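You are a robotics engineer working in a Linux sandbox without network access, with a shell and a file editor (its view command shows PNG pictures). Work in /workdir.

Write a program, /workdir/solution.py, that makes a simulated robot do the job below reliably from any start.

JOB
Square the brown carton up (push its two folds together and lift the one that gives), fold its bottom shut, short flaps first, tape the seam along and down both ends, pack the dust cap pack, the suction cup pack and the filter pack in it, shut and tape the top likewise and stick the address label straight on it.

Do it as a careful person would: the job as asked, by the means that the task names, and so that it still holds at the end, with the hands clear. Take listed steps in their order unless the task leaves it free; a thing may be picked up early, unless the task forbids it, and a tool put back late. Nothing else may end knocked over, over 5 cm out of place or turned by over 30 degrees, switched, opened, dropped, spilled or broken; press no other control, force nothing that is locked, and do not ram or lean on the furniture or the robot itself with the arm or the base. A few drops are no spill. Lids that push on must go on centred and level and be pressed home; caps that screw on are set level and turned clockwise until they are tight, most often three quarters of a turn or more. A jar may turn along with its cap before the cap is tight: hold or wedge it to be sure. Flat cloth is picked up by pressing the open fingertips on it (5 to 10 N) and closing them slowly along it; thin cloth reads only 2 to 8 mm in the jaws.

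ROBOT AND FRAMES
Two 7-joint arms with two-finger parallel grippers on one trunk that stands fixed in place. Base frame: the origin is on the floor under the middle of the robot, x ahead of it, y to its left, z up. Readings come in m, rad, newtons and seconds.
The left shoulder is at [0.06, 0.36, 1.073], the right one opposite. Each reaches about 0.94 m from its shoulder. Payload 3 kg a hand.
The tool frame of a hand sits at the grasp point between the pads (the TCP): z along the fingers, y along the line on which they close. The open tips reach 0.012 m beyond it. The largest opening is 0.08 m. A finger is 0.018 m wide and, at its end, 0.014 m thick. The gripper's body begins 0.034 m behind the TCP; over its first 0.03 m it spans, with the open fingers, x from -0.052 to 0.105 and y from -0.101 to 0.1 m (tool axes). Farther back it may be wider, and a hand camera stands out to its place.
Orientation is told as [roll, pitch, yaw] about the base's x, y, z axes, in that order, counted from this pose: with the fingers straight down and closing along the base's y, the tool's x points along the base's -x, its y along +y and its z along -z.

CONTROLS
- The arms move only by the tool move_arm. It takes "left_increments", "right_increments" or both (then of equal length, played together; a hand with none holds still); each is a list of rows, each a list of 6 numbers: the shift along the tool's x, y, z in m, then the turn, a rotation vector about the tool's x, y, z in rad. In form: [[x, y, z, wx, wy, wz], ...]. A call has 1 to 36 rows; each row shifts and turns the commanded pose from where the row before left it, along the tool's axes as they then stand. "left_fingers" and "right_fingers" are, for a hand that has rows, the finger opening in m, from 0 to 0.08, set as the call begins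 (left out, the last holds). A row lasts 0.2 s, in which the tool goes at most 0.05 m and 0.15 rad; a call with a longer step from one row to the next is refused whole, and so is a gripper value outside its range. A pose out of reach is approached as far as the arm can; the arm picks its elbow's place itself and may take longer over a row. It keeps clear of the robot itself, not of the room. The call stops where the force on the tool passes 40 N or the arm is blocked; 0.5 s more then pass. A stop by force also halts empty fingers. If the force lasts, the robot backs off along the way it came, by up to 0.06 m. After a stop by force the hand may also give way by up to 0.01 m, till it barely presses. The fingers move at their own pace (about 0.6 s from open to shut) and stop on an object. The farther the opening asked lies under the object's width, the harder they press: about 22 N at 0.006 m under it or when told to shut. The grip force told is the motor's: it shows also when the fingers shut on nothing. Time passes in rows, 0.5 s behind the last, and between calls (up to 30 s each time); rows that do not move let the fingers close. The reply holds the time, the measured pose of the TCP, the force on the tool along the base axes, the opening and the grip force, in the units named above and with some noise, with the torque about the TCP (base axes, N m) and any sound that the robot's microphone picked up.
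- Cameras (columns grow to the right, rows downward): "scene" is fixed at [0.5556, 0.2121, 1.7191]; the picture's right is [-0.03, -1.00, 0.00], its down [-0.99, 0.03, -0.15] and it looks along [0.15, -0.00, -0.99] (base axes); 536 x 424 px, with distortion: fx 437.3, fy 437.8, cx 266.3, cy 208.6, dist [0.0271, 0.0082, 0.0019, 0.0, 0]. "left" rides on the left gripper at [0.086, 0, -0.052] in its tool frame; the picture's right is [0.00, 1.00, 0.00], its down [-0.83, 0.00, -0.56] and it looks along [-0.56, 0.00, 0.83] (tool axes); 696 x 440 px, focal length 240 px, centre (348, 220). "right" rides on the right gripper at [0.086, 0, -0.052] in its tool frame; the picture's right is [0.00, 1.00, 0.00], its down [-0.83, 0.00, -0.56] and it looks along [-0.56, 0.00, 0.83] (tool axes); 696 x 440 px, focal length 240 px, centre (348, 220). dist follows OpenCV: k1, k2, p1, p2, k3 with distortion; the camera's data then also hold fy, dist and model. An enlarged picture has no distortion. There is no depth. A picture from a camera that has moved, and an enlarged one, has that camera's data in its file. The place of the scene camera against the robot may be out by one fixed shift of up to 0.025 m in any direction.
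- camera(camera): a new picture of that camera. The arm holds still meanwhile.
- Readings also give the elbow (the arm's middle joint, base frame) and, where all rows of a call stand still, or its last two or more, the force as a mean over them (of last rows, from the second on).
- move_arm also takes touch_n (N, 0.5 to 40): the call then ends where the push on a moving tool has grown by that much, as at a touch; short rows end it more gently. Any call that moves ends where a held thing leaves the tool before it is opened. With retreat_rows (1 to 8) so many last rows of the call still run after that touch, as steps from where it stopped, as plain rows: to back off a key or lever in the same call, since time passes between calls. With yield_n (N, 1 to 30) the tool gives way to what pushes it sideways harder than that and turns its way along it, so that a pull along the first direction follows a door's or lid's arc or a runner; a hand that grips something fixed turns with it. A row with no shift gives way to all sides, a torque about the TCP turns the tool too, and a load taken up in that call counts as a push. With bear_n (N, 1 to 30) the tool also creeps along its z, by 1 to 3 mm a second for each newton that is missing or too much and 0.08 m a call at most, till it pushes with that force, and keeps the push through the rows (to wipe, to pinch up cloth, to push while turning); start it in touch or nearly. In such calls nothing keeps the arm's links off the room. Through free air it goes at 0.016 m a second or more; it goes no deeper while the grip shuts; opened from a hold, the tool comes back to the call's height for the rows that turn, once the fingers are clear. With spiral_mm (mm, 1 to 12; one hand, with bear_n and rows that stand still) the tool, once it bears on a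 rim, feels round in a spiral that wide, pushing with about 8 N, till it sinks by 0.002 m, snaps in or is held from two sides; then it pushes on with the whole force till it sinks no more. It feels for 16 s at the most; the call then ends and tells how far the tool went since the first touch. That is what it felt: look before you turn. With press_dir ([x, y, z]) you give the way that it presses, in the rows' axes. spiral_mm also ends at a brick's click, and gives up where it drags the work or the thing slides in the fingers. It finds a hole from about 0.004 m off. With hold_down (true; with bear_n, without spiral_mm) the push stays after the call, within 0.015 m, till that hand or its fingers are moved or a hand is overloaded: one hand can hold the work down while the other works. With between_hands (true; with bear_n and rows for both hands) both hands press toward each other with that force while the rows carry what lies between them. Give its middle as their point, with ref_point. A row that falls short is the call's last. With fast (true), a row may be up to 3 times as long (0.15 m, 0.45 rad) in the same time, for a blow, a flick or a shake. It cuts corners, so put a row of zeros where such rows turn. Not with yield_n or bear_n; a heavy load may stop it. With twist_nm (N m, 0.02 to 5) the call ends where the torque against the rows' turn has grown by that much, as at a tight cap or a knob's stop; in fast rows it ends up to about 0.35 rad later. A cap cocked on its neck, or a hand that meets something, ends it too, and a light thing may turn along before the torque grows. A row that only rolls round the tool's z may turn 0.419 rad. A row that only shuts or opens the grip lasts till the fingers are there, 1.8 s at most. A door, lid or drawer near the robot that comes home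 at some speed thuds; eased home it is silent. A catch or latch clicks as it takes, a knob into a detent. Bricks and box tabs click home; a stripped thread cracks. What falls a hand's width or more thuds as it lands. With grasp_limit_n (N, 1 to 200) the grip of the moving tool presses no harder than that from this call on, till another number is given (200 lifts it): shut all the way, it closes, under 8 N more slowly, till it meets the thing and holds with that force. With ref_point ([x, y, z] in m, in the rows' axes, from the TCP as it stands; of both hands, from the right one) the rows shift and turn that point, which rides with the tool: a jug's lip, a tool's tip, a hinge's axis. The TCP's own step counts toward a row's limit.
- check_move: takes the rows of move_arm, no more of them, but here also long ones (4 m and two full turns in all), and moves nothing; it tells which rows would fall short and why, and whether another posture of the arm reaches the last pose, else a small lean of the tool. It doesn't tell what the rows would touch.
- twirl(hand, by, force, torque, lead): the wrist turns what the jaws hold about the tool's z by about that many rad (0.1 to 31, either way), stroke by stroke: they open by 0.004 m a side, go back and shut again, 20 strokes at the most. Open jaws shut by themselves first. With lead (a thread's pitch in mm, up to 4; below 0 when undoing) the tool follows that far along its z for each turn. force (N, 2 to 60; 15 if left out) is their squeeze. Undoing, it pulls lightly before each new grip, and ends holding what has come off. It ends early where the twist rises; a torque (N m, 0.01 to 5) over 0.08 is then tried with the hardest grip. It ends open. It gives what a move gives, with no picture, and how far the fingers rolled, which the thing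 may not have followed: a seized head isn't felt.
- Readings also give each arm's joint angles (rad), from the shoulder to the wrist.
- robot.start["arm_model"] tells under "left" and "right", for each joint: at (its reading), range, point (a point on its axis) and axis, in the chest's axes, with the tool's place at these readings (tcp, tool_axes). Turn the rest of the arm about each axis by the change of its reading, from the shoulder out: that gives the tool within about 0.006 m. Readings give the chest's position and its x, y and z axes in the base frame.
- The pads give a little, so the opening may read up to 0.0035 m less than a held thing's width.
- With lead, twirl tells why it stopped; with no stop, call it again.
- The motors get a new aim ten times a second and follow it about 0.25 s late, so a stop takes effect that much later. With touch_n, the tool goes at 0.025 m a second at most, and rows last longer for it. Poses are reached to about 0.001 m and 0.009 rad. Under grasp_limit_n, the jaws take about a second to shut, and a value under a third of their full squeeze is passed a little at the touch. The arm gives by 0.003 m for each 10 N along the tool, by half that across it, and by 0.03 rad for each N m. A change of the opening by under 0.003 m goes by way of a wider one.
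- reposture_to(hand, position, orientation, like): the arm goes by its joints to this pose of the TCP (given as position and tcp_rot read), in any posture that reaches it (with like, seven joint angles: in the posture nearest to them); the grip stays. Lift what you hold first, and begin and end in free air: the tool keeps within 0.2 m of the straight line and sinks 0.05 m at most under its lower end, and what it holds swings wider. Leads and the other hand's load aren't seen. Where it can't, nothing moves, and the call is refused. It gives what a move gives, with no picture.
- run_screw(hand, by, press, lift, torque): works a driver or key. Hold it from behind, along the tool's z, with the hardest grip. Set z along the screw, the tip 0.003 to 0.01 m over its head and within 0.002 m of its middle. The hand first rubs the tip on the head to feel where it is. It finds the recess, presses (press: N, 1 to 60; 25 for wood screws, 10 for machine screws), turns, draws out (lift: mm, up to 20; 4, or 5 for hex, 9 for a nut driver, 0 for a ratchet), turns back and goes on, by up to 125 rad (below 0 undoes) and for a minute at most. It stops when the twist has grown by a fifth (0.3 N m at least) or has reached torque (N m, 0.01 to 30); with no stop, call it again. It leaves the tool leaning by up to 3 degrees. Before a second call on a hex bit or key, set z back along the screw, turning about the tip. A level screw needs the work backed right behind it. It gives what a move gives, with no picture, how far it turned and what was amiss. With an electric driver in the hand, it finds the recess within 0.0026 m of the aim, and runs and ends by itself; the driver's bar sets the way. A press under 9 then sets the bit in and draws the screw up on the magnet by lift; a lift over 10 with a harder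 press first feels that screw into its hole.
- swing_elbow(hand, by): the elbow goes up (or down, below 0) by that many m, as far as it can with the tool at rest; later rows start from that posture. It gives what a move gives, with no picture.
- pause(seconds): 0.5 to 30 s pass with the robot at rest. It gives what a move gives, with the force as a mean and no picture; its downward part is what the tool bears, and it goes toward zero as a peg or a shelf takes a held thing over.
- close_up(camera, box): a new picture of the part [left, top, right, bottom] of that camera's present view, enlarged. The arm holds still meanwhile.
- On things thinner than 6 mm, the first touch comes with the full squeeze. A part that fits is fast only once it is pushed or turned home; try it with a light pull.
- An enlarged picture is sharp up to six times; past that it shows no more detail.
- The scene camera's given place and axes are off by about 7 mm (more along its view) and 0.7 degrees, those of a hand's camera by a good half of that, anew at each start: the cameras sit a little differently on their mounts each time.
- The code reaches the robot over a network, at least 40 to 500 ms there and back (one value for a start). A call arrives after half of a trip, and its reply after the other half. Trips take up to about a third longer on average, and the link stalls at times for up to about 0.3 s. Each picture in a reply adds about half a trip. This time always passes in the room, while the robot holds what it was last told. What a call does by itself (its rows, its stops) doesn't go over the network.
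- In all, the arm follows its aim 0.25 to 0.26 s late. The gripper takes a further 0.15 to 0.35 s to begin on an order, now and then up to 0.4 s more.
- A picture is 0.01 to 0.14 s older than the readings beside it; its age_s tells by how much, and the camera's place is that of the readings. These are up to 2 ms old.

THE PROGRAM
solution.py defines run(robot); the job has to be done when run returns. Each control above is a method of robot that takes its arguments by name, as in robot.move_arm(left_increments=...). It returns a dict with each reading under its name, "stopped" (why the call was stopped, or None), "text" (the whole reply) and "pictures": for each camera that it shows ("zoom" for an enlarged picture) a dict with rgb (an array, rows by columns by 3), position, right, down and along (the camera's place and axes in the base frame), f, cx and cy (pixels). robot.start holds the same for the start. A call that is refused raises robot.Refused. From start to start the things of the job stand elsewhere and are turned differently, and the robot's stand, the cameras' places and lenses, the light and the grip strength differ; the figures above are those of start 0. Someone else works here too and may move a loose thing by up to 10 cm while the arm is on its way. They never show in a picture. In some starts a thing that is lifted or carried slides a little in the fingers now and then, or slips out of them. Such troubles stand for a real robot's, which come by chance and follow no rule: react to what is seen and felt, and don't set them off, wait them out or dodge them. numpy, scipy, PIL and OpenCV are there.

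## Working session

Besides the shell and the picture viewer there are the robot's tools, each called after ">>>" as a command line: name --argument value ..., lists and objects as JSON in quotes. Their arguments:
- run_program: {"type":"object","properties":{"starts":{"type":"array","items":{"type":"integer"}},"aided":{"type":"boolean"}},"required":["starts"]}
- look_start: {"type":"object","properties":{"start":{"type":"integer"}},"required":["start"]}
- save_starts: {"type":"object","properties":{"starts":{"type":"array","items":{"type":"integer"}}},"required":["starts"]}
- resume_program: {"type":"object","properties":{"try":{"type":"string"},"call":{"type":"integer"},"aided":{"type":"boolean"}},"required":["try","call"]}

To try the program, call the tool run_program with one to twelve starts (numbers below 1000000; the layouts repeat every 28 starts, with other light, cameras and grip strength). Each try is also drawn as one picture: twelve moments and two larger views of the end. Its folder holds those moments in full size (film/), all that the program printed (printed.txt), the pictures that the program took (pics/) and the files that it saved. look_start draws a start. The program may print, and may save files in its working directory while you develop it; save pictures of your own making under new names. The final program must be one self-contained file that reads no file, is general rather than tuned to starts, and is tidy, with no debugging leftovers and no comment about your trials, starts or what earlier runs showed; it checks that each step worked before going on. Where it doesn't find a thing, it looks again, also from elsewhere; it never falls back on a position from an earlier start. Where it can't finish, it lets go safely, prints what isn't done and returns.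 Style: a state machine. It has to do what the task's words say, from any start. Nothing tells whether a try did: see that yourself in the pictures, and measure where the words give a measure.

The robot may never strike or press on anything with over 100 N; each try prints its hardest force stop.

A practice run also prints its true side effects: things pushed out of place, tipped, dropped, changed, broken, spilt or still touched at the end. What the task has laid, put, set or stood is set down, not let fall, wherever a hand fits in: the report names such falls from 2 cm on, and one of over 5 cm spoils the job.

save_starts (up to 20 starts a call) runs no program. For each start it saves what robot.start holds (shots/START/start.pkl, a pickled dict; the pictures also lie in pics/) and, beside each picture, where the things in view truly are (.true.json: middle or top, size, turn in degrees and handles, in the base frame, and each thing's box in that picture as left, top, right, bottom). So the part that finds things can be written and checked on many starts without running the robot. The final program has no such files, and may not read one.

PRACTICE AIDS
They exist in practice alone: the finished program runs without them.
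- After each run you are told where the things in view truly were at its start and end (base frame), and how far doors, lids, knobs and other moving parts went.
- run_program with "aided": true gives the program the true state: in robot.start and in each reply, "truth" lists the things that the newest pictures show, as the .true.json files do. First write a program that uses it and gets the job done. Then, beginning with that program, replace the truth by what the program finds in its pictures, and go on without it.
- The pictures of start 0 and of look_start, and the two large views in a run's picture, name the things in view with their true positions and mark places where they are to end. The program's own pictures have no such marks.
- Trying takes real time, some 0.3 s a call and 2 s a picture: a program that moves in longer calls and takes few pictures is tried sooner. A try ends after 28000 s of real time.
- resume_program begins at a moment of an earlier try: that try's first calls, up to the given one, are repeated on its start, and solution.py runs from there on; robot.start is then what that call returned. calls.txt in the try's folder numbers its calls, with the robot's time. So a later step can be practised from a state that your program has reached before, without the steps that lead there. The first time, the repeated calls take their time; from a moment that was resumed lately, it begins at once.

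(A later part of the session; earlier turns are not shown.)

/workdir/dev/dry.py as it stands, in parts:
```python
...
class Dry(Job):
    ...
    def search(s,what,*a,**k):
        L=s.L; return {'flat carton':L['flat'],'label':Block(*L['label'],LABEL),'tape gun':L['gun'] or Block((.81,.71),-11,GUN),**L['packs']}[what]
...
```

```bash
cd /workdir; cat > /tmp/st.py <<'E'
import re,glob,numpy as np
rows=[];P=[]
for f in sorted(glob.glob('runs/083*/log.txt')):
    prev=None;cur=None
    for l in open(f):
        if l.startswith('==') and ' tape ' in l: cur=dict(f=f[14:16],n=l.split()[1],ng=0,fg=0,ns=0,fs=0,snaps=[],low=0);P.append(cur)
        m=re.search(r'^#(\d+) (\S*lay_tape\S*) (?:bear_=(\S+) )?L\((\S+) (\S+) (\S+)\) F\((\S+) (\S+) (\S+)\) g(\S+) T(\S+)',l)
        if not m: continue
        a,c,z,fx,fy,fz,g,T=map(float,m.groups()[3:]); b=m.group(3)
        if 'g0' not in cur: cur['g0']=g
        k='n' if a<0 else 'f'; cur[k+'g']=max(cur[k+'g'],round(g-cur['g0'],1)); cur[k+'s']+='round_edge' in l
        if 'snap' in l: cur['snaps'].append((int(a),int(z)))
        if b and 'roll' in m.group(2) and prev and abs(fx)<1.8 and fz>3 and z>50: rows.append((round(np.hypot(prev[0],prev[1]-4.3),1),round(prev[1]-4.3,1),round(fz-float(b),1),'re' if 'round' in l else 'r'))
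        prev=(fx,fz)
for r in sorted(rows):
    if r[0]<3.3 and r[3]=='re': print(r[:3],end=' ')
print()
for p in P: print(p['f'],p['n'],'near',p['ns'],p['ng'],'far',p['fs'],p['fg'],p['snaps'])
E
python3 /tmp/st.py | sed 's/np.float64//g; s/[()]//g' | cut -c1-1800; grep -h "^#.*grip_gun>grip" runs/083_start37/log.txt | head -1 | cut -c1-50
```

```text
0.5, -0.4, 4.4 0.7, -0.6, 4.6 1.3, -1.2, 2.9 1.3, -0.7, 1.9 1.3, -0.6, 2.3 1.4, 1.3, 5.3 1.5, -1.3, 3.4 1.6, 0.0, 1.9 1.7, -1.6, 4.3 1.7, -0.6, 1.6 1.8, -1.5, 2.2 1.9, -1.2, 3.0 1.9, -0.7, 1.7 1.9, -0.5, 2.5 2.0, -2.0, 4.2 2.0, -1.0, 1.7 2.1, -1.8, 2.5 2.2, -1.5, 2.9 2.2, 2.1, 0.4 2.2, 2.2, 1.1 2.3, -1.7, 3.5 2.5, -0.4, 1.2 2.5, 2.5, 0.9 2.6, 2.4, -0.2 2.7, 0.6, 1.3 2.7, 2.7, -0.5 2.8, 2.7, 0.5 2.8, 2.7, 1.1 2.9, 2.9, 0.2 2.9, 2.9, 0.8 3.0, 2.9, 0.0 3.1, -0.6, 0.7 3.1, 3.0, 1.7 3.2, -0.1, 0.9 3.2, 3.0, 0.6 3.2, 3.1, -0.7 3.2, 3.1, -0.2 3.2, 3.1, 0.2 3.2, 3.2, 0.0 3.2, 3.2, 0.4 
29 #149 near 5 0.9 far 7 0.3 [117, 5]
29 #220 near 6 0.1 far 8 0.1 [123, 5]
29 #294 near 5 0.2 far 3 3.0 [92, 12]
29 #373 near 5 0 far 6 0.2 [122, 9]
29 #443 near 5 0.3 far 7 0.3 [124, 5]
29 #516 near 5 0.4 far 5 3.2 [97, 7]
29 #597 near 6 0 far 8 0.3 [122, 5]
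29 #671 near 4 0.4 far 6 0.2 [123, 8]
29 #741 near 5 0.3 far 7 0.3 [118, 5]
30 #197 near 5 0.9 far 7 0.1 [118, 5]
30 #281 near 5 0.4 far 6 3.7 [85, 5]
30 #363 near 5 0.3 far 7 0.1 [117, 4]
30 #435 near 4 1.1 far 7 0.3 [115, 5]
30 #519 near 5 1.0 far 4 3.3 [87, 7]
30 #600 near 5 1.2 far 4 3.6 [87, 8]
30 #681 near 6 0 far 7 0.1 [118, 4]
30 #754 near 6 0.9 far 5 3.0 [90, 8]
30 #836 near 5 0.2 far 5 4.0 [89, 9]
32 #140 near 5 2.0 far 6 0.4 [115, 6]
32 #211 near 5 0.6 far 8 0.3 [116, 4]
32 #284 near 5 0.3 far 7 3.1 [98, 6]
32 #367 near 5 0.6 far 8 0.6 [118, 5]
32 #440 near 6 0.4 far 8 0.9 [116, 5]
32 #514 near 6 0.5 far 5 5.4 [88, 8]
32 #596 near 5 1.5 far 6 0.7 [109, 5]
32 #667 near 6 0.1 far 7 4.3 [94, 8]
32 #751 near 5 0.7 far 5 4.5 [95, 8]
37 #163 near 5 2.5 far 5 3.8 [93, 8]
37 #232 near 6 0.4 far 9 1.2 [119, 4]
37 #307 near 5 0.3 far 4 6.7 [89, 42]
5/ #184 near 5 0.3 far 7 0.1 [117, 5]
8/ #182 near 4 1.1 far 8 0.8 [114, 4]
8/ #253 near 5 0.6 far 8 0.4 [115, 5]
8/ #355 near 5 0.5 far 7 0.8 [112, 5]
8/ #426 near 5 0.3 far 8 1.0 [114, 5]
8/ #498 near 5 0.3 far 8 0.9 [112, 4]
8/ #583 near 5 0.2 far 7 3.4 [95, 8]
8/ #653 near 6 0.3 far 9 0.1 [116, 2]
#159 fetch_gun>grip_gun>grip L(349 334 -90) F(0.1 
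```

```bash
cd /workdir; wc -l src/*.py dev/*.py; cat src/a0_core.py
```

```text
   265 src/a0_core.py
    55 src/b1_things.py
   141 src/b2_edges.py
   169 src/b3_find.py
   125 src/b4_sight.py
   273 src/c0_moves.py
   179 src/c1_tools.py
   223 src/d0_packs.py
   309 src/e0_job.py
    12 dev/a_.py
    32 dev/cl.py
    77 dev/dm.py
    71 dev/dry.py
    92 dev/dv.py
     6 dev/ed.py
    14 dev/k1.py
    13 dev/k2.py
    14 dev/k3.py
    33 dev/k4.py
    14 dev/k5.py
    55 dev/kin.py
    19 dev/lay.py
    21 dev/lays.py
   177 dev/lib.py
    24 dev/long1.py
    29 dev/long2.py
    14 dev/mont.py
     4 dev/s1.py
    15 dev/scan1.py
    24 dev/short1.py
    33 dev/sq1.py
    34 dev/sq2.py
    29 dev/sq3.py
    27 dev/stand1.py
    18 dev/t1.py
    25 dev/t2.py
    25 dev/tape1.py
    29 dev/tape2.py
    29 dev/tape3.py
    12 dev/tp.py
  2760 total
import copy
import math
import re
from collections import Counter, namedtuple

import cv2
import numpy as np
from scipy.stats import theilslopes
from scipy.spatial.transform import Rotation

X, Y, Z = np.eye(3)
HANDS = ('left', 'right')
SIDE = {'left': 1, 'right': -1}
SHOULDER = {'left': np.array([0.06, 0.36, 1.073]), 'right': np.array([0.06, -0.36, 1.073])}
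FINGERS_DOWN = np.diag([-1.0, 1.0, -1.0])
TABLE, ABOVE_ALL = 0.74, 1.06
REST = {'left': (0.52, 0.56, 1.1), 'right': (0.45, -0.4, 1.1)}


# ---------------------------------------------------------------- geometry

def vec(*values):
    return np.array(values, float)


def unit(v):
    return np.asarray(v, float) / np.linalg.norm(v)


def sin(degrees):
    return math.sin(math.radians(degrees))


def cos(degrees):
    return math.cos(math.radians(degrees))


def rot(axis, degrees):
    return cv2.Rodrigues(unit(axis) * math.radians(degrees))[0]


def heading(degrees):
    return vec(cos(degrees), sin(degrees), 0)


def bearing(v):
    return math.degrees(math.atan2(v[1], v[0]))


def wrap(angle, middle=0.0, period=360.0):
    return (angle - middle + period / 2) % period - period / 2 + middle


def level(p, z):
    return vec(p[0], p[1], z)


def down(yaw=0.0):
    return rot(Z, yaw) @ FINGERS_DOWN


def axes(z, x):
    """The tool's axes with its z along z and its x as near to x as can be."""
    z = unit(z)
    x = unit(x - z * np.dot(x, z))
    return np.column_stack([x, np.cross(z, x), z])


def placed(point, local, R):
    """The tool pose with axes R that brings the tool's point `local` to `point`."""
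    return point - R @ local, R


def tilt_and_yaw(hand, R):
    """Splits a tool orientation into a tilt and a yaw within the range of that hand's wrist."""
    axis = vec(R[1, 2], -R[0, 2], 0)
    size = np.linalg.norm(axis)
    tilt = axis / size * math.atan2(size, -R[2, 2]) if size > 1e-9 else np.zeros(3)
    upright = cv2.Rodrigues(-tilt)[0] @ R
    return np.r_[tilt, math.radians(wrap(bearing(-upright[:, 0]), -50 if hand == 'left' else 70))]


def from_tilt_and_yaw(w):
    return cv2.Rodrigues(w[:3])[0] @ down(math.degrees(w[3]))


RIM = np.array([(a, b, 0) for a in range(-2, 3) for b in range(-2, 3) if 2 in (abs(a), abs(b))]) / 4


class Block:
    """A box that stands on the table; its size is length (along its yaw), width and height."""

    def __init__(self, middle, yaw, size):
        self.middle, self.yaw, self.size = level(middle, TABLE + size[2] / 2), yaw, np.array(size, float)
        self.axes = rot(Z, yaw)
        self.along, self.across = self.axes.T[:2]

    def at(self, along=0.0, across=0.0, up=0.0):
        return self.middle + along * self.along + across * self.across + up * Z

    def outline(self):
        """Points round its foot."""
        return level(self.middle, TABLE) + (RIM * self.size) @ self.axes.T

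    def distance(self, points):
        """From the nearest of the points to the box; below zero inside."""
        beyond = ((points - self.middle) @ self.axes)
        beyond[:, :2] = abs(beyond[:, :2])
        beyond -= self.size / 2
        return float((np.linalg.norm(np.maximum(beyond, 0), axis=1) + np.minimum(beyond.max(axis=1), 0)).min())

    def gap_to(self, other):
        return min(self.distance(other.outline()), other.distance(self.outline()))


# ---------------------------------------------------------------- the arms

BODY = np.array([(side * x, y, z) for side in (-1, 1) for x, z in ((0.021, -0.034), (0.031, -0.075), (0.03, -0.108))
                 for y in np.linspace(-0.102, 0.102, 13)]
                + [(x, y, z) for y in (-0.018, 0, 0.018)
                   for x, z in ((-0.054, -0.045), (-0.054, -0.085), (0.076, -0.062), (0.095, -0.049), (0.11, -0.069))]
                + [(0.046 * cos(a), 0.046 * sin(a), z) for a in range(0, 360, 30) for z in (-0.11, -0.16)])


def hand_points(pose, opening):
    """Points on the outside of a hand at this pose."""
    fingers = [(x, side * (opening / 2 + y), z) for x in (-0.009, 0.009) for side in (-1, 1)
               for y, z in ((0, 0.012), (0.0145, 0.012), (0.016, -0.01), (0.026, -0.022))]
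    return pose[0] + np.vstack([BODY, fingers]) @ pose[1].T


def reach_left(hand, pose):
    """How much farther the arm could stretch at this pose; below zero also where the wrist cannot turn so far."""
    p, R = pose
    wrist = p - 0.2104 * R[:, 2] - SHOULDER[hand]
    depth = wrist @ R[:, 2]
    stretch = math.hypot(np.linalg.norm(wrist - depth * R[:, 2]) - 0.088, depth)
    yaw = math.degrees(tilt_and_yaw(hand, R)[3]) - bearing(wrist)
    return 0.715 - stretch if abs(yaw + 45 * SIDE[hand]) < 145 else -1.0


def within_reach(hand, p, R):
    """The pose, drawn toward the shoulder as far as the arm's length asks."""
    while -1 < reach_left(hand, (p, R)) < 0.012:
        p = p + 0.005 * unit(level(SHOULDER[hand] - p, 0))
    return p, R


class Trouble(Exception):
    """A step did not go as planned."""


def require(condition, complaint):
    if not condition:
        raise Trouble(complaint)


class Arms:
    """Moves the hands through poses (position, axes) given in the base frame."""

    def __init__(self, robot):
        self.robot = robot
        self.reply = robot.start
        self.heard = ''

    def call(self, name, **arguments):
        try:
            reply = getattr(self.robot, name)(**arguments)
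        except self.robot.Refused as refusal:
            raise Trouble(f'{name} was refused: {refusal}')
        if 'left_position' in reply:
            self.reply = reply
        self.heard += ' '.join(re.findall(r'heard: (.*)', reply['text']))
        return reply

    def pose(self, hand):
        turn = Rotation.from_euler('xyz', self.reply[hand + '_tcp_rot']).as_matrix()
        return vec(*self.reply[hand + '_position']), turn @ FINGERS_DOWN

    def point(self, hand, local):
        p, R = self.pose(hand)
        return p + R @ local

    def force(self, hand):
        return vec(*self.reply.get(hand + '_mean force', self.reply[hand + '_wrist_force']))

    def gap(self, hand):
        return self.reply[hand + '_finger_gap']

    def _rows(self, ways, step, turn):
        """Rows of equal number for all hands; None in a pose keeps that part of the pose before."""
        now = {hand: self.pose(hand) for hand in ways}
        rows = {hand: [] for hand in ways}
        for i in range(max(map(len, ways.values()))):
            legs, count = {}, 1
            for hand, way in ways.items():
                p0, R0 = now[hand]
                p1, R1 = way[i] if i < len(way) else (None, None)
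                p1, R1 = p0 if p1 is None else p1, R0 if R1 is None else R1
                w0, w1 = tilt_and_yaw(hand, R0), tilt_and_yaw(hand, R1)
                if np.trace(R0.T @ R1) > 1:
                    w1[3] = wrap(w1[3], w0[3], 2 * math.pi)
                swing = np.linalg.norm(w1[:3] - w0[:3])
                angle = math.hypot(swing, abs(w1[3] - w0[3]) + swing * min(1, np.linalg.norm(w0[:3] + w1[:3]) / 4))
                count = max(count, math.ceil(np.linalg.norm(p1 - p0) / step - 0.05), math.ceil(angle / turn - 0.05))
                legs[hand] = p0, p1, w0, w1
            for hand, (p0, p1, w0, w1) in legs.items():
                for k in range(1, count + 1):
                    p, R = p0 + (p1 - p0) * k / count, from_tilt_and_yaw(w0 + (w1 - w0) * k / count)
                    before, turned = now[hand]
                    rows[hand].append([*(turned.T @ (p - before)), *Rotation.from_matrix(turned.T @ R).as_rotvec()])
                    now[hand] = p, R
        return rows

    def move(self, ways, fingers=None, step=0.04, turn=0.13, hold=0, press=None, slack=0.006, **options):
        """Plays the ways {hand: [pose, ...]} together; tells whether a touch ended them.

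        `press` is the direction of bear_n in the base frame; `slack` is how far short of a pose the arm may stay."""
        rows = self._rows(ways, step, turn)
        rows = {hand: np.array(r + [[0.0] * 6] * hold).tolist() for hand, r in rows.items()}
        first = next(iter(rows))
        for i in range(0, len(rows[first]), 36):
            arguments = {hand + '_increments': r[i:i + 36] for hand, r in rows.items()}
            if fingers is not None and i == 0:
                arguments.update({hand + '_fingers': fingers[hand] if isinstance(fingers, dict) else fingers
                                  for hand in rows})
            if press is not None:
                arguments['press_dir'] = (self.pose(first)[1].T @ unit(press)).tolist()
            reply = self.call('move_arm', **arguments, **options)
            if reply['stopped']:
                if 'touch_n' in options and 'as was asked' in reply['stopped']:
                    return True
                raise Trouble(reply['stopped'])
            for metres, radians in re.findall(r'short by ([\d.]+) m and ([\d.]+) rad', reply['text']):
                require(float(metres) < slack and float(radians) < 7 * slack, 'a pose was out of reach')
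        return False

    def go(self, hand, *way, **options):
        return self.move({hand: list(way)}, **options)

    def shift(self, hand, by, **options):
        return self.go(hand, (self.pose(hand)[0] + by, None), **options)

    def shift_both(self, by, **options):
        return self.move({hand: [(self.pose(hand)[0] + by(hand), None)] for hand in HANDS}, **options)

    def travel(self, goals, **options):
        """Brings the hands {hand: pose} to their poses by way of a height that clears everything on the table."""
        def high(hand, p, R):
            return within_reach(hand, level(p, max(p[2], ABOVE_ALL)), R)

        self.move({hand: [high(hand, *self.pose(hand)), high(hand, *goal), within_reach(hand, *goal)]
                   for hand, goal in goals.items()}, slack=0.03, **options)

    def withdraw(self, *hands):
        self.travel({hand: (vec(*REST[hand]), down(-20 * SIDE[hand])) for hand in hands})

    def grip(self, hand, opening, rows=5, **options):
        self.go(hand, (None, None), fingers=opening, hold=rows - 1, **options)

    def reposture(self, hand, pose, like):
        turn = Rotation.from_matrix(pose[1] @ FINGERS_DOWN).as_euler('xyz')
        reply = self.call('reposture_to', hand=hand, position=pose[0].tolist(), orientation=turn.tolist(), like=list(like))
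        if reply['stopped']:
            raise Trouble(reply['stopped'])
```

```bash
cd /workdir; cat src/b1_things.py; cat src/e0_job.py
```

```text
# ---------------------------------------------------------------- the things

LONG, SHORT, FLAP, CARD = 0.2235, 0.153, 0.075, 0.004
SHORT_CREASE, LONG_CREASE = 0.0445, 0.0485
FLAT = (0.37, 0.246, 0.011)
PACKS = {'dust cap pack': (0.085, 0.052, 0.04), 'suction cup pack': (0.08, 0.05, 0.036), 'filter pack': (0.09, 0.048, 0.032)}
GUN = (0.307, 0.125, 0.058)
LABEL, FEEDER = (0.114, 0.076, 0.075), (0.118, 0.12, 0.075)

# How the squared carton can stand: the size of its hull, and the middle of its walls (along from the hull's, above the table).
Stance = namedtuple('Stance', 'size offset height top')
TUBE = Stance((0.247, 0.157, 0.2275), 0.0, 0.1135, 'wall')
UPENDED = Stance((0.2275, 0.157, 0.247), 0.0, 0.1235, 'open')
UPENDED_SHUT = Stance((0.2275, 0.157, 0.174), 0.0, 0.1235, 'shut')
UPENDED_AJAR = Stance((0.2275, 0.157, 0.174), 0.0, 0.1235, 'ajar')
ON_END = Stance((0.174, 0.157, 0.2275), 0.0365, 0.1135, 'wall')
UPRIGHT = Stance((0.2275, 0.157, 0.174), 0.0, 0.0505, 'open')
UPRIGHT_WIDE = Stance((0.2275, 0.157, 0.174), 0.0, 0.0505, 'left flap out')
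UPRIGHT_SHUT = Stance((0.2275, 0.157, 0.101), 0.0, 0.0505, 'shut')
UPRIGHT_AJAR = Stance((0.2275, 0.157, 0.101), 0.0, 0.0505, 'ajar')


class Carton(Block):
    """The squared carton; its middle is that of its walls, and its long walls run along its yaw.

    Its skew is how many degrees its corners are off square."""

    def __init__(self, middle, yaw, stance, skew=0.0):
        super().__init__(middle, yaw, stance.size)
        self.stance, self.skew = stance, skew
        self.hull = Block(self.at(-stance.offset), yaw, stance.size)
        self.middle = level(middle, TABLE + stance.height)


Table = namedtuple('Table', 'near right left')
TABLE_LENGTH = 1.2


class Hold:
    """How far a held thing has slid and turned from where it was meant to lie in the tool frame."""

    def __init__(self, slide=(0.0, 0.0, 0.0), turn=0.0):
        self.slide, self.angle, self.turn = vec(*slide), turn, rot(Y, turn)

    def point(self, local):
        return self.slide + self.turn @ local

    def placed(self, point, local, R):
        return placed(point, self.point(local), R @ self.turn.T)


def corners(block):
    return block.middle + np.array([(a, b, c) for a in (-1, 1) for b in (-1, 1) for c in (-1, 1)]) * block.size / 2 @ block.axes.T


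# ---------------------------------------------------------------- the job

WORK_YAW = 32
STEPS = ('square the carton', 'shut and tape the bottom', 'pack the three packs', 'shut and tape the top', 'stick the label on')

# The stances while the bottom or the top is being shut, and the angle at which the left long flap then starts.
End = namedtuple('End', 'open ajar shut left_angle')
BOTTOM, TOP = End(UPENDED, UPENDED_AJAR, UPENDED_SHUT, 0), End(UPRIGHT_WIDE, UPRIGHT_AJAR, UPRIGHT_SHUT, -48)

# The state in which to go on after a setback, where it is not the same again.
AFTER_SETBACK = {'square_carton': 'check_square', 'check_square': 'align_carton', 'fold_long': 'shut_again', 'tape': 'check_tape',
                 'return_gun': 'check_tape', 'take_label_off': 'stick_label', 'stick_label': 'check_label'}


class Job(Packing):
    """A state machine: each state is a method that does one step, checks it and returns the name of the next."""

    def __init__(self, robot):
        super().__init__(robot)
        self.done, self.spot, self.end, self.tapings = [], None, BOTTOM, Counter()
        self.gun_home, self.gun_in_hand, self.gun_fell, self.gun_lies = None, False, False, None

    def run(self):
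        state, visits, setbacks = 'survey', Counter(), Counter()
        while state:
            try:
                visits[state] += 1
                require(visits[state] < (30 if state in ('align_carton', 'clear_packs', 'pack') else 10), 'it gets no further')
                state = getattr(self, state)()
            except Trouble as trouble:
                print(f'{state}: {trouble}')
                setbacks[state] += 1
                going_on = setbacks[state] < 5
                recovered = self.recover(['left'] if going_on and state == 'fetch_gun' else HANDS)
                state = AFTER_SETBACK.get(state, state) if going_on and recovered else None
        if set(STEPS) - set(self.done):
            print('Not done:', ', '.join(step for step in STEPS if step not in self.done))

    def recover(self, hands):
        """Puts down what is held, lifts these hands clear and looks for a pack that was lost; tells whether that worked."""
        for _ in range(3):
            try:
                self.let_go(hands)
                if self.carried:
                    self.find_lost_pack(self.carried[0])
                return True
            except Trouble as trouble:
                print(f'recovering: {trouble}')
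        return False

    def let_go(self, hands):
        if self.gun_in_hand:
            self.call('pause', seconds=1)
            self.gun_fell = self.gap('left') < 0.012
            if not self.gun_fell:
                self.shift('left', max(0.02, 1.02 - self.point('left', ROLLER)[2]) * Z, step=0.02, slack=0.05)
                self.gun = self.put_gun_down(self.gun_home)
            self.gun_in_hand = False
        if self.carried and self.holds_pack():
            self.set_down(self.packs[self.carried[0]])
        for hand in hands:
            p, R = self.pose(hand)
            if p[2] < ABOVE_ALL - 0.01:
                back = p - 0.025 * R[:, 2]
                self.go(hand, within_reach(hand, back, R), within_reach(hand, back + 0.02 * Z, R), step=0.005, slack=0.03,
                        fingers=min(0.08, self.gap(hand) + 0.012))
        self.withdraw(*hands)

    def find_lost_pack(self, name):
        if self.carton and self.packs_in_carton(name):
            self.packed[name] = self.packs.pop(name)
        else:
            self.packs[name] = self.search_pack(name, shapes(name))
        self.carried = None

    # ------------------------------------------------------------ parts of several states

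    def bring(self, spot, yaw):
        """Looks for the carton and sets it on the spot, if it is not there."""
        for _ in range(3):
            self.carton = self.find_carton(self.carton)
            goal = Carton(spot, yaw, self.carton.stance)
            if apart(self.carton, goal) < 0.02 and abs(self.carton.yaw - yaw) < 5:
                return
            low = self.carton.middle[2] < TABLE + 0.1
            self.carry(self.carton, goal, 0, (-0.03, 0.038 if low else 0))
            self.carton = goal
        raise Trouble('the carton does not stay on its spot')

    def tip(self, stance, grip=(0, 0)):
        goal = Carton(self.spot, 0, stance)
        self.carry(self.carton, goal, 90, grip)
        self.carton = goal

    def label_place(self):
        return Block(self.carton.at(-0.007, LABEL_SIDE), self.carton.yaw, (*LABEL[:2], UPRIGHT_SHUT.size[2] + 0.001))

    def packs_in_carton(self, name):
        """Whether the pack's colour shows on the carton's floor."""
        self.travel({'left': (level(self.carton.at(0, 0.12), 1.07), side_axes('left', self.carton.across, -Z, 90))}, fingers=0.08)
        view = self.view('left')
        floor = grid((0, 0, 0), (0.09, 0.05, 0), (0.004, 0.004, 1)) @ self.carton.axes.T + self.carton.middle
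        colours = sample(view.colour, view.pixels(floor))
        return np.mean(likeness(name, colours) * (colours[:, 0] > 4)) > 0.03

    # ------------------------------------------------------------ states

    def survey(self):
        self.overview(OVERVIEWS[0])
        for hand in HANDS:
            self.calibrate(hand)
        views = self.overview(OVERVIEWS[0])
        self.find_table(views)
        near, right, left = self.table
        self.spot = vec(near + 0.095, 0.19 - 0.8 * max(0, near - 0.53), 0)
        middle = vec(near + 0.22, (right + left) / 2, 0)
        self.flat = self.search('flat carton', lambda views: flat_in(views, Block(middle - 0.07 * X - 0.1 * Y, -90, FLAT), (0.15, 0.24, 60)),
                                0.14, seen=views)
        self.gun = self.search('tape gun', lambda views: gun_in(views[:1], Block(middle + 0.25 * Y, 0, GUN), (0.18, 0.27, 60)),
                               0.35, seen=views)
        self.label = self.search('label', lambda views: label_in(views[1:], Block(middle - 0.35 * Y, 0, LABEL), (0.18, 0.27, 56)),
                                 0.3, seen=views)
        views = views[1:] + self.overview(OVERVIEWS[1])
        self.packs = {name: self.search_pack(name, [size], views) for name, size in PACKS.items()}
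        return 'align_carton'

    def align_carton(self):
        """Slides the flat carton to where both hands reach its folds; packs on that way are moved first."""
        self.carton = None
        goal = Block(self.spot + vec(0.005, 0.1, 0), -90, FLAT)
        way = sliding_way(self.flat, goal, self.fixtures(), self.packs.values())
        blocking = [name for name, pack in self.packs.items() if min(place.gap_to(pack) for place in way[1:]) < 0.005]
        if blocking and self.improve(blocking, True):
            return 'align_carton'
        self.withdraw('right')
        self.flat = self.find_flat(self.flat)
        if apart(self.flat, goal) < 0.012 and abs(self.flat.yaw - goal.yaw) < 4:
            return 'clear_packs'
        if apart(self.flat, way[0]) < 0.012:
            self.drag(sliding_way(self.flat, goal, self.fixtures(), self.packs.values()))
            self.flat = self.find_flat(goal)
        return 'align_carton'

    def clear_packs(self):
        waiting = [name for name, pack in self.packs.items() if self.in_the_way(pack)]
        if waiting:
            require(self.improve(waiting, True), f'the {waiting[0]} cannot be moved out of the way')
            return 'clear_packs'
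        self.withdraw('right')
        before, self.flat = self.flat, self.find_flat(self.flat)
        return 'square_carton' if apart(before, self.flat) < 0.01 else 'align_carton'

    def square_carton(self):
        self.push_open(self.flat)
        self.bend_walls(self.flat, 132)
        return 'check_square'

    def check_square(self):
        self.carton = self.find_carton(Carton(self.flat.at(0.095), self.flat.yaw + 90, TUBE))
        require(abs(self.carton.skew) < 12, 'the carton does not stay square')
        self.done.append(STEPS[0])
        return 'upend_carton'

    def upend_carton(self):
        self.tip(UPENDED)
        return 'fold_short'

    def fold_short(self):
        self.bring(self.spot, WORK_YAW)
        self.fold_short_flaps(self.carton)
        self.cover_short_flaps(self.carton)
        return 'fold_long'

    def fold_long(self):
        self.carton = Carton(self.carton.middle, self.carton.yaw, self.end.shut)
        self.fold_long_flaps(self.carton, self.end.left_angle)
        return 'fetch_gun'

    def shut_again(self):
        """Sets the right hand to long flaps that have sprung up part of the way; if they are upright, all is folded anew."""
        self.carton = self.find_carton(self.carton, stances=self.end[:3])
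        if self.carton.stance is self.end.open:
            return 'fold_short'
        self.bring(self.spot, WORK_YAW)
        self.take_seam_posture(self.carton)
        self.go('right', *[on_long_flap('right', self.carton, 30, reach, 0.02, 50) for reach in (0.13, FLAP)])
        return 'fold_long'

    def fetch_gun(self):
        """Brings the gun upright beside the carton, while the right hand keeps the seam shut."""
        self.shift('right', 0 * Z, hold=3, bear_n=13, press=-Z, hold_down=True)
        self.carton = self.find_carton(self.carton, ['left'])
        before, self.gun = self.gun, self.find_gun(self.gun)
        if self.gun_home is None or apart(before, self.gun) > 0.03 and not self.gun_fell:
            self.gun_home = self.gun
        self.gun_fell = False
        if np.linalg.norm(out_of_reach(self.gun)) > 0.006:
            self.gun = self.slide_gun(self.gun, out_of_reach(self.gun))
            self.gun = self.find_gun(self.gun)
        self.grip_gun(self.gun)
        self.gun_in_hand = True
        self.raise_gun(self.gun, self.carton)
        hold = self.gun_hold()
        turned, slid = abs(hold.angle - GUN_HOLD.angle), np.linalg.norm(hold.slide)
        require(turned < 9 and slid < 0.012, 'the tape gun has slipped in the fingers')
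        self.gun_lies = GUN_HOLD if turned < 1.5 and slid < 0.003 else hold
        return 'tape'

    def tape(self):
        self.tapings[self.end] += 1
        self.lay_tape(self.carton, self.gun_lies)
        return 'return_gun'

    def return_gun(self):
        self.gun = self.put_gun_down(self.gun_home)
        self.gun_in_hand = False
        if apart(self.gun, self.gun_home) > 0.02 and self.end is TOP:
            self.gun = self.find_gun(self.gun)
            self.gun = self.slide_gun(self.gun, self.gun_home.middle - self.gun.middle)
        return 'check_tape'

    def check_tape(self):
        self.carton = self.find_carton(self.carton, stances=self.end[:3])
        if self.carton.stance is not self.end.shut:
            return 'shut_again'
        missing = self.missing_tape(self.carton)
        if missing and self.tapings[self.end] < 3:
            return 'shut_again'
        if missing:
            print('No tape shows on the ' + ' and the '.join(missing))
        else:
            self.done.append(STEPS[1] if self.end is BOTTOM else STEPS[3])
        return 'turn_on_end' if self.end is BOTTOM else 'take_label_off'

    def turn_on_end(self):
        self.bring(self.spot, 0)
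        self.tip(ON_END)
        return 'turn_upright'

    def turn_upright(self):
        self.carton = self.find_carton(self.carton)
        self.tip(UPRIGHT, (-0.036, 0))
        self.end = TOP
        return 'make_room'

    def make_room(self):
        self.bring(self.spot, WORK_YAW)
        self.open_left_flap(self.carton)
        self.carton = Carton(self.carton.middle, self.carton.yaw, UPRIGHT_WIDE)
        return 'pack'

    def pack(self):
        if not self.packs:
            self.done.append(STEPS[2])
            return 'fold_short'
        self.carton = self.find_carton(self.carton)
        name = next(iter(self.packs))
        grasp = self.packing_grasp(name, self.packs[name])
        if grasp is None:
            require(self.improve([name], False), f'the {name} cannot be reached')
        elif self.hover(name, 'left', grasp.aimed(self.packs[name])):
            self.lift(name, grasp)
            _, along, roll = PLACES[name]
            below = self.packed['suction cup pack'].size[2] if name == 'filter pack' else 0
            self.lower_into(self.carton, along, roll, TABLE + 0.009 + below + self.packs[name].size[2] + 0.0003 * roll)
            require(self.packs_in_carton(name), f'the {name} does not show in the carton')
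            self.packed[name], self.carried = self.packs.pop(name), None
        return 'pack'

    def take_label_off(self):
        hand = np.vstack([hand_points(label_grasp(self.label, back), 0.056) for back in (0, 0.04)])
        spots = [self.spot + shift * Y for shift in np.arange(0, 0.1, 0.02)]
        self.bring(max(spots, key=lambda spot: min(0.025, Carton(spot, WORK_YAW, UPRIGHT_SHUT).hull.distance(hand))), WORK_YAW)
        self.withdraw('left')
        self.label = self.find_label(self.label)
        self.take_label(self.label)
        return 'stick_label'

    def stick_label(self):
        self.grip('right', 0.0)
        hold = self.label_hold(self.carton)
        if hold is None:
            return 'take_label_off'
        self.lay_label(self.carton, hold)
        return 'check_label'

    def check_label(self):
        self.carton = self.find_carton(self.carton)
        label, contrast = label_in(self.look_at(self.carton), self.label_place(), (0.06, 0.04, 24))
        if contrast < 0.14:
            return 'stick_label'
        self.withdraw('right')
        self.press_label(label)
        self.carton = self.find_carton(self.carton)
        label, contrast = label_in(self.look_at(self.carton), label, (0.02, 0.02, 8))
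        require(contrast > 0.18, 'the label has come off')
        if abs(label.yaw - self.carton.yaw) < 5:
            self.done.append(STEPS[4])
        return 'finish'

    def finish(self):
        self.withdraw(*HANDS)
        return None


def run(robot):
    Job(robot).run()
```

```bash
cd /workdir; cat src/c0_moves.py
```

```text
# ---------------------------------------------------------------- handling the carton

ASKEW = 25

TIP = vec(0, 0, 0.012)
UPPER_EDGE, LOWER_EDGE = vec(-0.009, 0, 0.012), vec(0.009, 0, 0.012)
INNER_EDGE = vec(0, 0.04, 0.0115)
ROLLER = vec(-0.1786, -0.032, 0.004)
GUN_HOLD = Hold(turn=-12)

# Joint angles in which the arms leave each other room while the left one tapes and the right one holds the seam.
POSTURE = {'left': (-0.2, 0.8, 0.7, 1.4, -0.5, 0.9, -0.4), 'right': (0.35, 0.9, 0.3, 1.0, 0.65, 1.0, -1.52)}


def sliding_way(first, last, fixtures, packs):
    """Places on a way from the first to the last, bowed so that it keeps clear of other things."""
    def way(bow):
        return [Block(first.middle + s * (last.middle - first.middle) + sin(180 * s) * bow,
                      first.yaw + s * (last.yaw - first.yaw), first.size) for s in np.linspace(0, 1, 9)]

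    def room(way, block):
        return np.clip(min(block.gap_to(place) for place in way[1:-1]), -0.01, 0.01)

    ways = [way(0 * X)] + [way(size * heading(angle)) for size in (0.015, 0.03) for angle in range(90, 271, 45)]
    return max(ways, key=lambda way: sum(5 * room(way, block) for block in fixtures) + sum(room(way, pack) for pack in packs))


def gun_grasp(gun, up=0.0, hold=GUN_HOLD):
    return hold.placed(level(gun.at(-0.037, -0.019), TABLE + 0.033 + up), np.zeros(3), down(gun.yaw))


def label_grasp(label, back=0.0, up=0.0):
    R = axes(label.along * cos(30) - Z * sin(30), -label.across)
    return placed(level(label.at(-0.015 - back), TABLE + LABEL[2] + 0.002 + up), vec(0, 0, 0.031), R)


def on_long_flap(hand, carton, angle, reach=0.055, gap=0.0, slant=43):
    """A fingertip on the outside of that hand's long flap, folded in by the angle, this far from its crease."""
    outward = SIDE[hand] * carton.across
    flap, normal = Z * cos(angle) - outward * sin(angle), outward * cos(angle) + Z * sin(angle)
    R = side_axes(hand, rot(Z, -ASKEW if hand == 'right' else 0) @ carton.across, -Z, slant)
    gap += CARD / 2 + (0.009 * abs(normal @ R[:, 0]) if reach < FLAP else 0)
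    point = carton.at(0.038, SIDE[hand] * SHORT / 2, LONG_CREASE) + reach * flap + gap * normal
    return placed(point, TIP + vec(0, -0.014 * np.sign(R[:, 1] @ carton.along), 0), R)


def spoke(flat, angle):
    """The direction from the flat carton's lower crease to its left fold, once that is lifted by the angle."""
    return Z * sin(angle) - flat.along * cos(angle)


def both(pose_of, values):
    """The ways of both hands through pose_of(hand, value)."""
    return {hand: [pose_of(hand, value) for value in values] for hand in HANDS}


def sweep(first, last, step):
    return np.linspace(first, last, max(1, math.ceil(abs(last - first) / step)) + 1)[1:]


class Handling(Sight):

    def drag(self, way):
        """Slides the flat carton through these places under the left hand's fingertips."""
        def pose(flat, up):
            creep = np.clip(0.8 * (flat.yaw - way[0].yaw), -20, 20)
            return placed(flat.at(0.025, 0, 0.0045 + up), TIP, down(flat.yaw + 90 + creep))

        self.go('left', pose(way[0], 0.1), pose(way[0], 0.015), fingers=0.08)
        self.shift('left', -0.025 * Z, step=0.002, touch_n=3)
        self.shift('left', 0 * Z, hold=5, bear_n=8, press=-Z)
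        up = self.pose('left')[0][2] - pose(way[0], 0)[0][2]
        self.go('left', *[pose(flat, up) for flat in way[1:]], step=0.007, turn=0.03, bear_n=8, press=-Z)
        self.shift('left', 0.03 * Z, step=0.01)

    def lifter(self, flat, point, tilt):
        """The left hand with the inside of its left fingertip at this point of the carton's left fold."""
        return placed(point, INNER_EDGE, rot(flat.across, -tilt) @ down(flat.yaw + 90))

    def push_open(self, flat):
        """Pushes the folds together and lifts the left one, until its long wall stands nearly upright."""
        def stop(out, up):
            return level(flat.at(FLAT[0] / 2 + out), TABLE + up), rot(flat.across, 48) @ down(flat.yaw)

        def lifter(up):
            return self.lifter(flat, level(flat.at(-FLAT[0] / 2 - 0.012), TABLE + up), 10)

        def lift(first, last):
            start = self.point('left', INNER_EDGE) - LONG * spoke(flat, first)
            push = self.force('left') @ spoke(flat, first)
            require(first < 20 or push > 1, 'the fold slipped off the finger')
            inward = np.clip(0.0006 * (np.interp(last, [16, 28, 80], [20, 9, 7]) - push), -0.004, 0.004)
            self.go('left', *[self.lifter(flat, start + (LONG - inward * (a - first) / (last - first)) * spoke(flat, a),
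                                          np.interp(a, [0, 30, 50, 75], [10, 20, 20, 6]))
                              for a in sweep(first, last, min(2, (last - first) / 3))])

        self.move({'left': [lifter(0.1), lifter(0.012)], 'right': [stop(0.025, 0.15), stop(0.025, 0.025)]},
                  fingers={'left': 0.08, 'right': 0.04})
        for hand, up in (('left', 0.001), ('right', 0.003)):
            self.shift(hand, -0.018 * Z, step=0.001, touch_n=2)
            self.shift(hand, up * Z)
        self.shift_both(lambda h: (0.026 if h == 'left' else -0.011) * flat.along, step=0.003)
        angles = (0, 1, 3, 6, 9, 12, 15, 19, 24, 30, 38, 46, 54, 62, 69, 75)
        for first, last in zip(angles, angles[1:]):
            try:
                lift(first, last)
            except Trouble:
                self.shift('left', 0 * Z, hold=4, bear_n=6, press=-spoke(flat, last))
                lift(min(last - 1, math.degrees(math.asin((self.point('left', INNER_EDGE)[2] - TABLE - 0.006) / LONG))), last)
        self.shift('left', 0 * Z, hold=5, bear_n=8, press=-spoke(flat, 85))
        self.go('right', *[(self.pose('right')[0] + out * flat.along + up * Z, None) for out, up in ((0.025, 0.005), (0.1, 0.12))])

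    def bend_walls(self, flat, farthest):
        """Bends the opened carton well past square and keeps it there, so that it springs back to square.

        The left fingertip rides on the upper left edge; the right hand props the upper right one."""
        def arc(first, last, share=1.0):
            start = self.point('left', INNER_EDGE)
            return [start + LONG * (spoke(flat, a) - spoke(flat, first)) * vec(share, share, 1) for a in sweep(first, last, 1.5)]

        def lifter(points):
            return [self.lifter(flat, point, 6) for point in points]

        def prop(point):
            return placed(point + (SHORT + 0.003) * flat.along, vec(-0.009, 0, 0), side_axes('right', -flat.along, -Z, 42))

        def bear(first, last, newtons):
            self.go('left', *lifter(arc(first, last)), hold=3, bear_n=newtons, press=-spoke(flat, (first + last) / 2))

        def angle():
            return 90 + math.degrees(math.acos(min(1, (self.point('left', INNER_EDGE)[2] - TABLE - 0.002) / LONG)))

        self.go('right', (level(flat.at(0.42), 1.0), side_axes('right', -flat.along, -Z, 60)))
        for first in (82, 92, 102):
            bear(first, first + 10, 6)
        way = arc(angle(), farthest, 0.8)
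        self.go('right', prop(way[-1] + 0.04 * flat.along), prop(way[-1]), step=0.02)
        self.go('left', *lifter(way))
        self.call('pause', seconds=30)
        way = arc(angle(), 122)
        self.move({'left': lifter(way), 'right': [prop(point) for point in way]})
        bear(angle(), 110, 4)
        bear(angle(), 91, 4)
        self.shift('left', 0.012 * Z, step=0.001)
        self.shift('left', 0.08 * Z)

    def carry(self, carton, goal, tip, grip=(0.0, 0.0)):
        """Squeezes the long walls between both hands and sets the carton down at the goal.

        On the way it is tipped away from the robot by `tip` degrees. `grip` is where it is held: along, up."""
        lean = -55 if tip else -10

        def grasp(hand, spread, lean=lean, rise=0.0):
            toward = -Z * cos(lean) - carton.along * sin(lean)
            point = carton.at(grip[0], SIDE[hand] * (SHORT / 2 + CARD / 2 + spread), grip[1] + rise)
            return placed(point, UPPER_EDGE, side_axes(hand, carton.across, toward, 42))

        self.move({h: [grasp(h, 0.06, lean / 2, 0.14), grasp(h, 0.035, rise=0.04), grasp(h, 0.018)] for h in HANDS}, fingers=0.04)
        self.move(both(grasp, [0.003]), step=0.003)
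        squeeze = dict(bear_n=7, between_hands=True)
        self.shift_both(lambda h: 0 * Z, hold=10, **squeeze)
        held = {hand: self.pose(hand) for hand in HANDS}
        width = (self.point('left', UPPER_EDGE) - self.point('right', UPPER_EDGE)) @ carton.across
        require(abs(width - SHORT) < 0.02, 'the carton is not between the hands')

        def carried(hand, state):
            middle, yaw, angle = state
            turn = rot(Z, yaw - carton.yaw) @ rot(carton.across, angle)
            return middle + turn @ (held[hand][0] - carton.middle), turn @ held[hand][1]

        high = TABLE + 0.18 if tip else carton.middle[2] + 0.015
        way = [(level(carton.middle, high), carton.yaw, 0)]
        way += [(level(carton.middle + s * (goal.middle - carton.middle), high),
                 carton.yaw + s * (goal.yaw - carton.yaw), tip * s) for s in sweep(0, 1, 1 / 15)]
        self.move(both(carried, way + [(goal.at(up=0.008), goal.yaw, tip)]), step=0.015, **squeeze)
        for up in (0.003, 0.001, -0.001, -0.003, -0.005, -0.007):
            self.move(both(carried, [(goal.at(up=up), goal.yaw, tip)]), step=0.001, hold=3, **squeeze)
            if self.force('left')[2] + self.force('right')[2] > 2:
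                break
        self.shift_both(lambda h: SIDE[h] * 0.012 * goal.across, step=0.003)
        self.shift_both(lambda h: SIDE[h] * 0.03 * goal.across + 0.09 * Z)

    def fold_short_flaps(self, carton):
        """Each hand bends one short flap in well past level, so that it springs back less."""
        def pose(hand, angle, reach=0.04, gap=0.0):
            outward, lean = SIDE[hand] * carton.along, np.interp(angle, [20, 90], [0, 15])
            R = axes(-Z * cos(lean) - outward * sin(lean), SIDE[hand] * carton.across)
            flap, normal = Z * cos(angle) - outward * sin(angle), outward * cos(angle) + Z * sin(angle)
            gap += CARD / 2 + 0.007 * abs(sin(angle - 90 + lean))
            point = carton.at(SIDE[hand] * LONG / 2, 0, SHORT_CREASE) + reach * flap + gap * normal
            return placed(point, vec(0, -0.047 * np.sign(R[:, 1] @ outward), 0.012), R)

        self.move({h: [(level(self.pose(h)[0], carton.middle[2] + 0.19), None), pose(h, 0, 0.14, 0.014), pose(h, 0, 0.045, 0.014)]
                   for h in HANDS}, fingers=0.08)
        self.move(both(pose, sweep(-5, 124, 5)))
        self.call('pause', seconds=6)
        self.move(both(pose, sweep(124, 55, 8)))
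        self.shift_both(lambda h: 0.09 * Z)

    def take_seam_posture(self, carton):
        above = on_long_flap('right', carton, 0, 0.15, 0.025)
        self.go('right', (level(self.pose('right')[0], above[0][2]), None), above, fingers=0.002)
        self.reposture('right', above, POSTURE['right'])

    def cover_short_flaps(self, carton):
        """The left hand keeps the short flaps down until the right long flap has begun to cover them."""
        def on_edge(angle, gap=0.0):
            return on_long_flap('right', carton, angle, FLAP, gap, 50)

        def holding(up):
            return placed(carton.at(0, 0.05, SHORT_CREASE + CARD / 2 + up), UPPER_EDGE, side_axes('left', carton.across, -Z, 102))

        self.take_seam_posture(carton)
        self.go('right', on_long_flap('right', carton, 0, 0.11, 0.025), on_edge(0, 0.02))
        self.go('left', holding(0.13), holding(0.045), fingers=0.08)
        self.go('left', holding(-0.002), step=0.004)
        self.go('right', on_edge(0, -0.005), step=0.003)
        self.shift('right', 0 * Z, hold=5, bear_n=10, press=-Z)
        for first in (3, 17):
            offset = self.pose('right')[0] - on_edge(first)[0]
            require(offset[2] > -0.006, 'the long flap slipped off the finger')
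            self.go('right', *[(on_edge(a)[0] + offset, None) for a in sweep(first, first + 14, 2)],
                    bear_n=10, press=-Z * cos(first + 14) - carton.across * sin(first + 14))
        self.go('left', holding(0.125), step=0.015)

    def fold_long_flaps(self, carton, left_angle):
        """Folds the right long flap on from 30 degrees, then the left one. The right hand ends on the seam and keeps both shut."""
        self.go('left', on_long_flap('left', carton, left_angle, 0.115, 0.035), on_long_flap('left', carton, left_angle, gap=0.015),
                fingers=0.03)
        self.go('right', *[on_long_flap('right', carton, a, np.interp(a, [32, 62], [FLAP, 0.06]), 0, np.interp(a, [32, 62], [50, 43]))
                           for a in sweep(32, 90, 3)])
        self.shift('right', 0 * Z, hold=6, bear_n=12, press=-Z, hold_down=True)
        self.go('left', *[on_long_flap('left', carton, a) for a in sweep(left_angle - 5, 92, 4)], hold=2)
        self.shift('left', 0 * Z, hold=6, bear_n=15, press=-Z, hold_down=True)
        to_seam = (carton.middle - self.point('right', LOWER_EDGE)) @ carton.across
        self.shift('right', to_seam * carton.across, step=0.003, hold=2, bear_n=5, press=-Z, fingers=0.05)
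        self.shift('right', 0 * Z, hold=8, bear_n=13, press=-Z, hold_down=True)
        self.shift('left', 0.02 * Z, step=0.004)
        self.shift('left', 0.1 * Z + 0.12 * carton.across)

    def open_left_flap(self, carton):
        """Bends the left long flap outward to make room for a hand; the right hand steadies the carton."""
        def hook(angle, reach=0.055, gap=0.0):
            flap, normal = Z * cos(angle) + carton.across * sin(angle), Z * sin(angle) - carton.across * cos(angle)
            point = carton.at(-0.02, SHORT / 2, LONG_CREASE) + reach * flap + (CARD / 2 + gap) * normal
            return placed(point, LOWER_EDGE, side_axes('left', carton.across, -Z, 70))

        def pinch(up):
            return carton.at(-0.03, -SHORT / 2, LONG_CREASE + FLAP + up), down(carton.yaw)

        self.move({'left': [hook(0, 0.13, 0.018), hook(0, 0.055, 0.018)], 'right': [pinch(0.05), pinch(-0.012)]}, fingers=0.03)
        self.grip('right', 0.0)
        self.shift('right', 0 * Z, hold=5, bear_n=6, press=-Z, hold_down=True)
        self.go('left', *[hook(a) for a in sweep(-10, 85, 5)])
        self.call('pause', seconds=5)
        self.go('left', *[hook(a) for a in sweep(85, 35, 10)], hook(35, 0.1, 0.04))
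        self.grip('right', 0.03, 3)
        self.shift_both(lambda h: 0.08 * Z + (h == 'left') * 0.12 * carton.across)

    def lower_into(self, carton, along, roll, height):
        """Sets the held pack down in the carton, with the hand rolled toward the far end and its camera over the open flap."""
        R = rot(carton.across, -roll) @ rot(carton.along, 10) @ axes(-Z, carton.across)
        end = level(carton.at(along, 0.001 + 0.004 * roll / 35), height)
        lead = 0.01 * roll / 35 * carton.along
        way = [(level(end + lead, 0.97), R), (level(end + lead, 0.85), R), (level(end, 0.835), R)]
        self.go('left', (level(self.pose('left')[0], 1.0), None), (level(end, 1.02), R))
        self.go('left', way[0])
        self.go('left', *way[1:], step=0.008)
        self.go('left', (end, R), step=0.002, touch_n=3)
        self.grip('left', self.gap('left') + 0.01, 4)
        self.go('left', *way[::-1], step=0.015)
```

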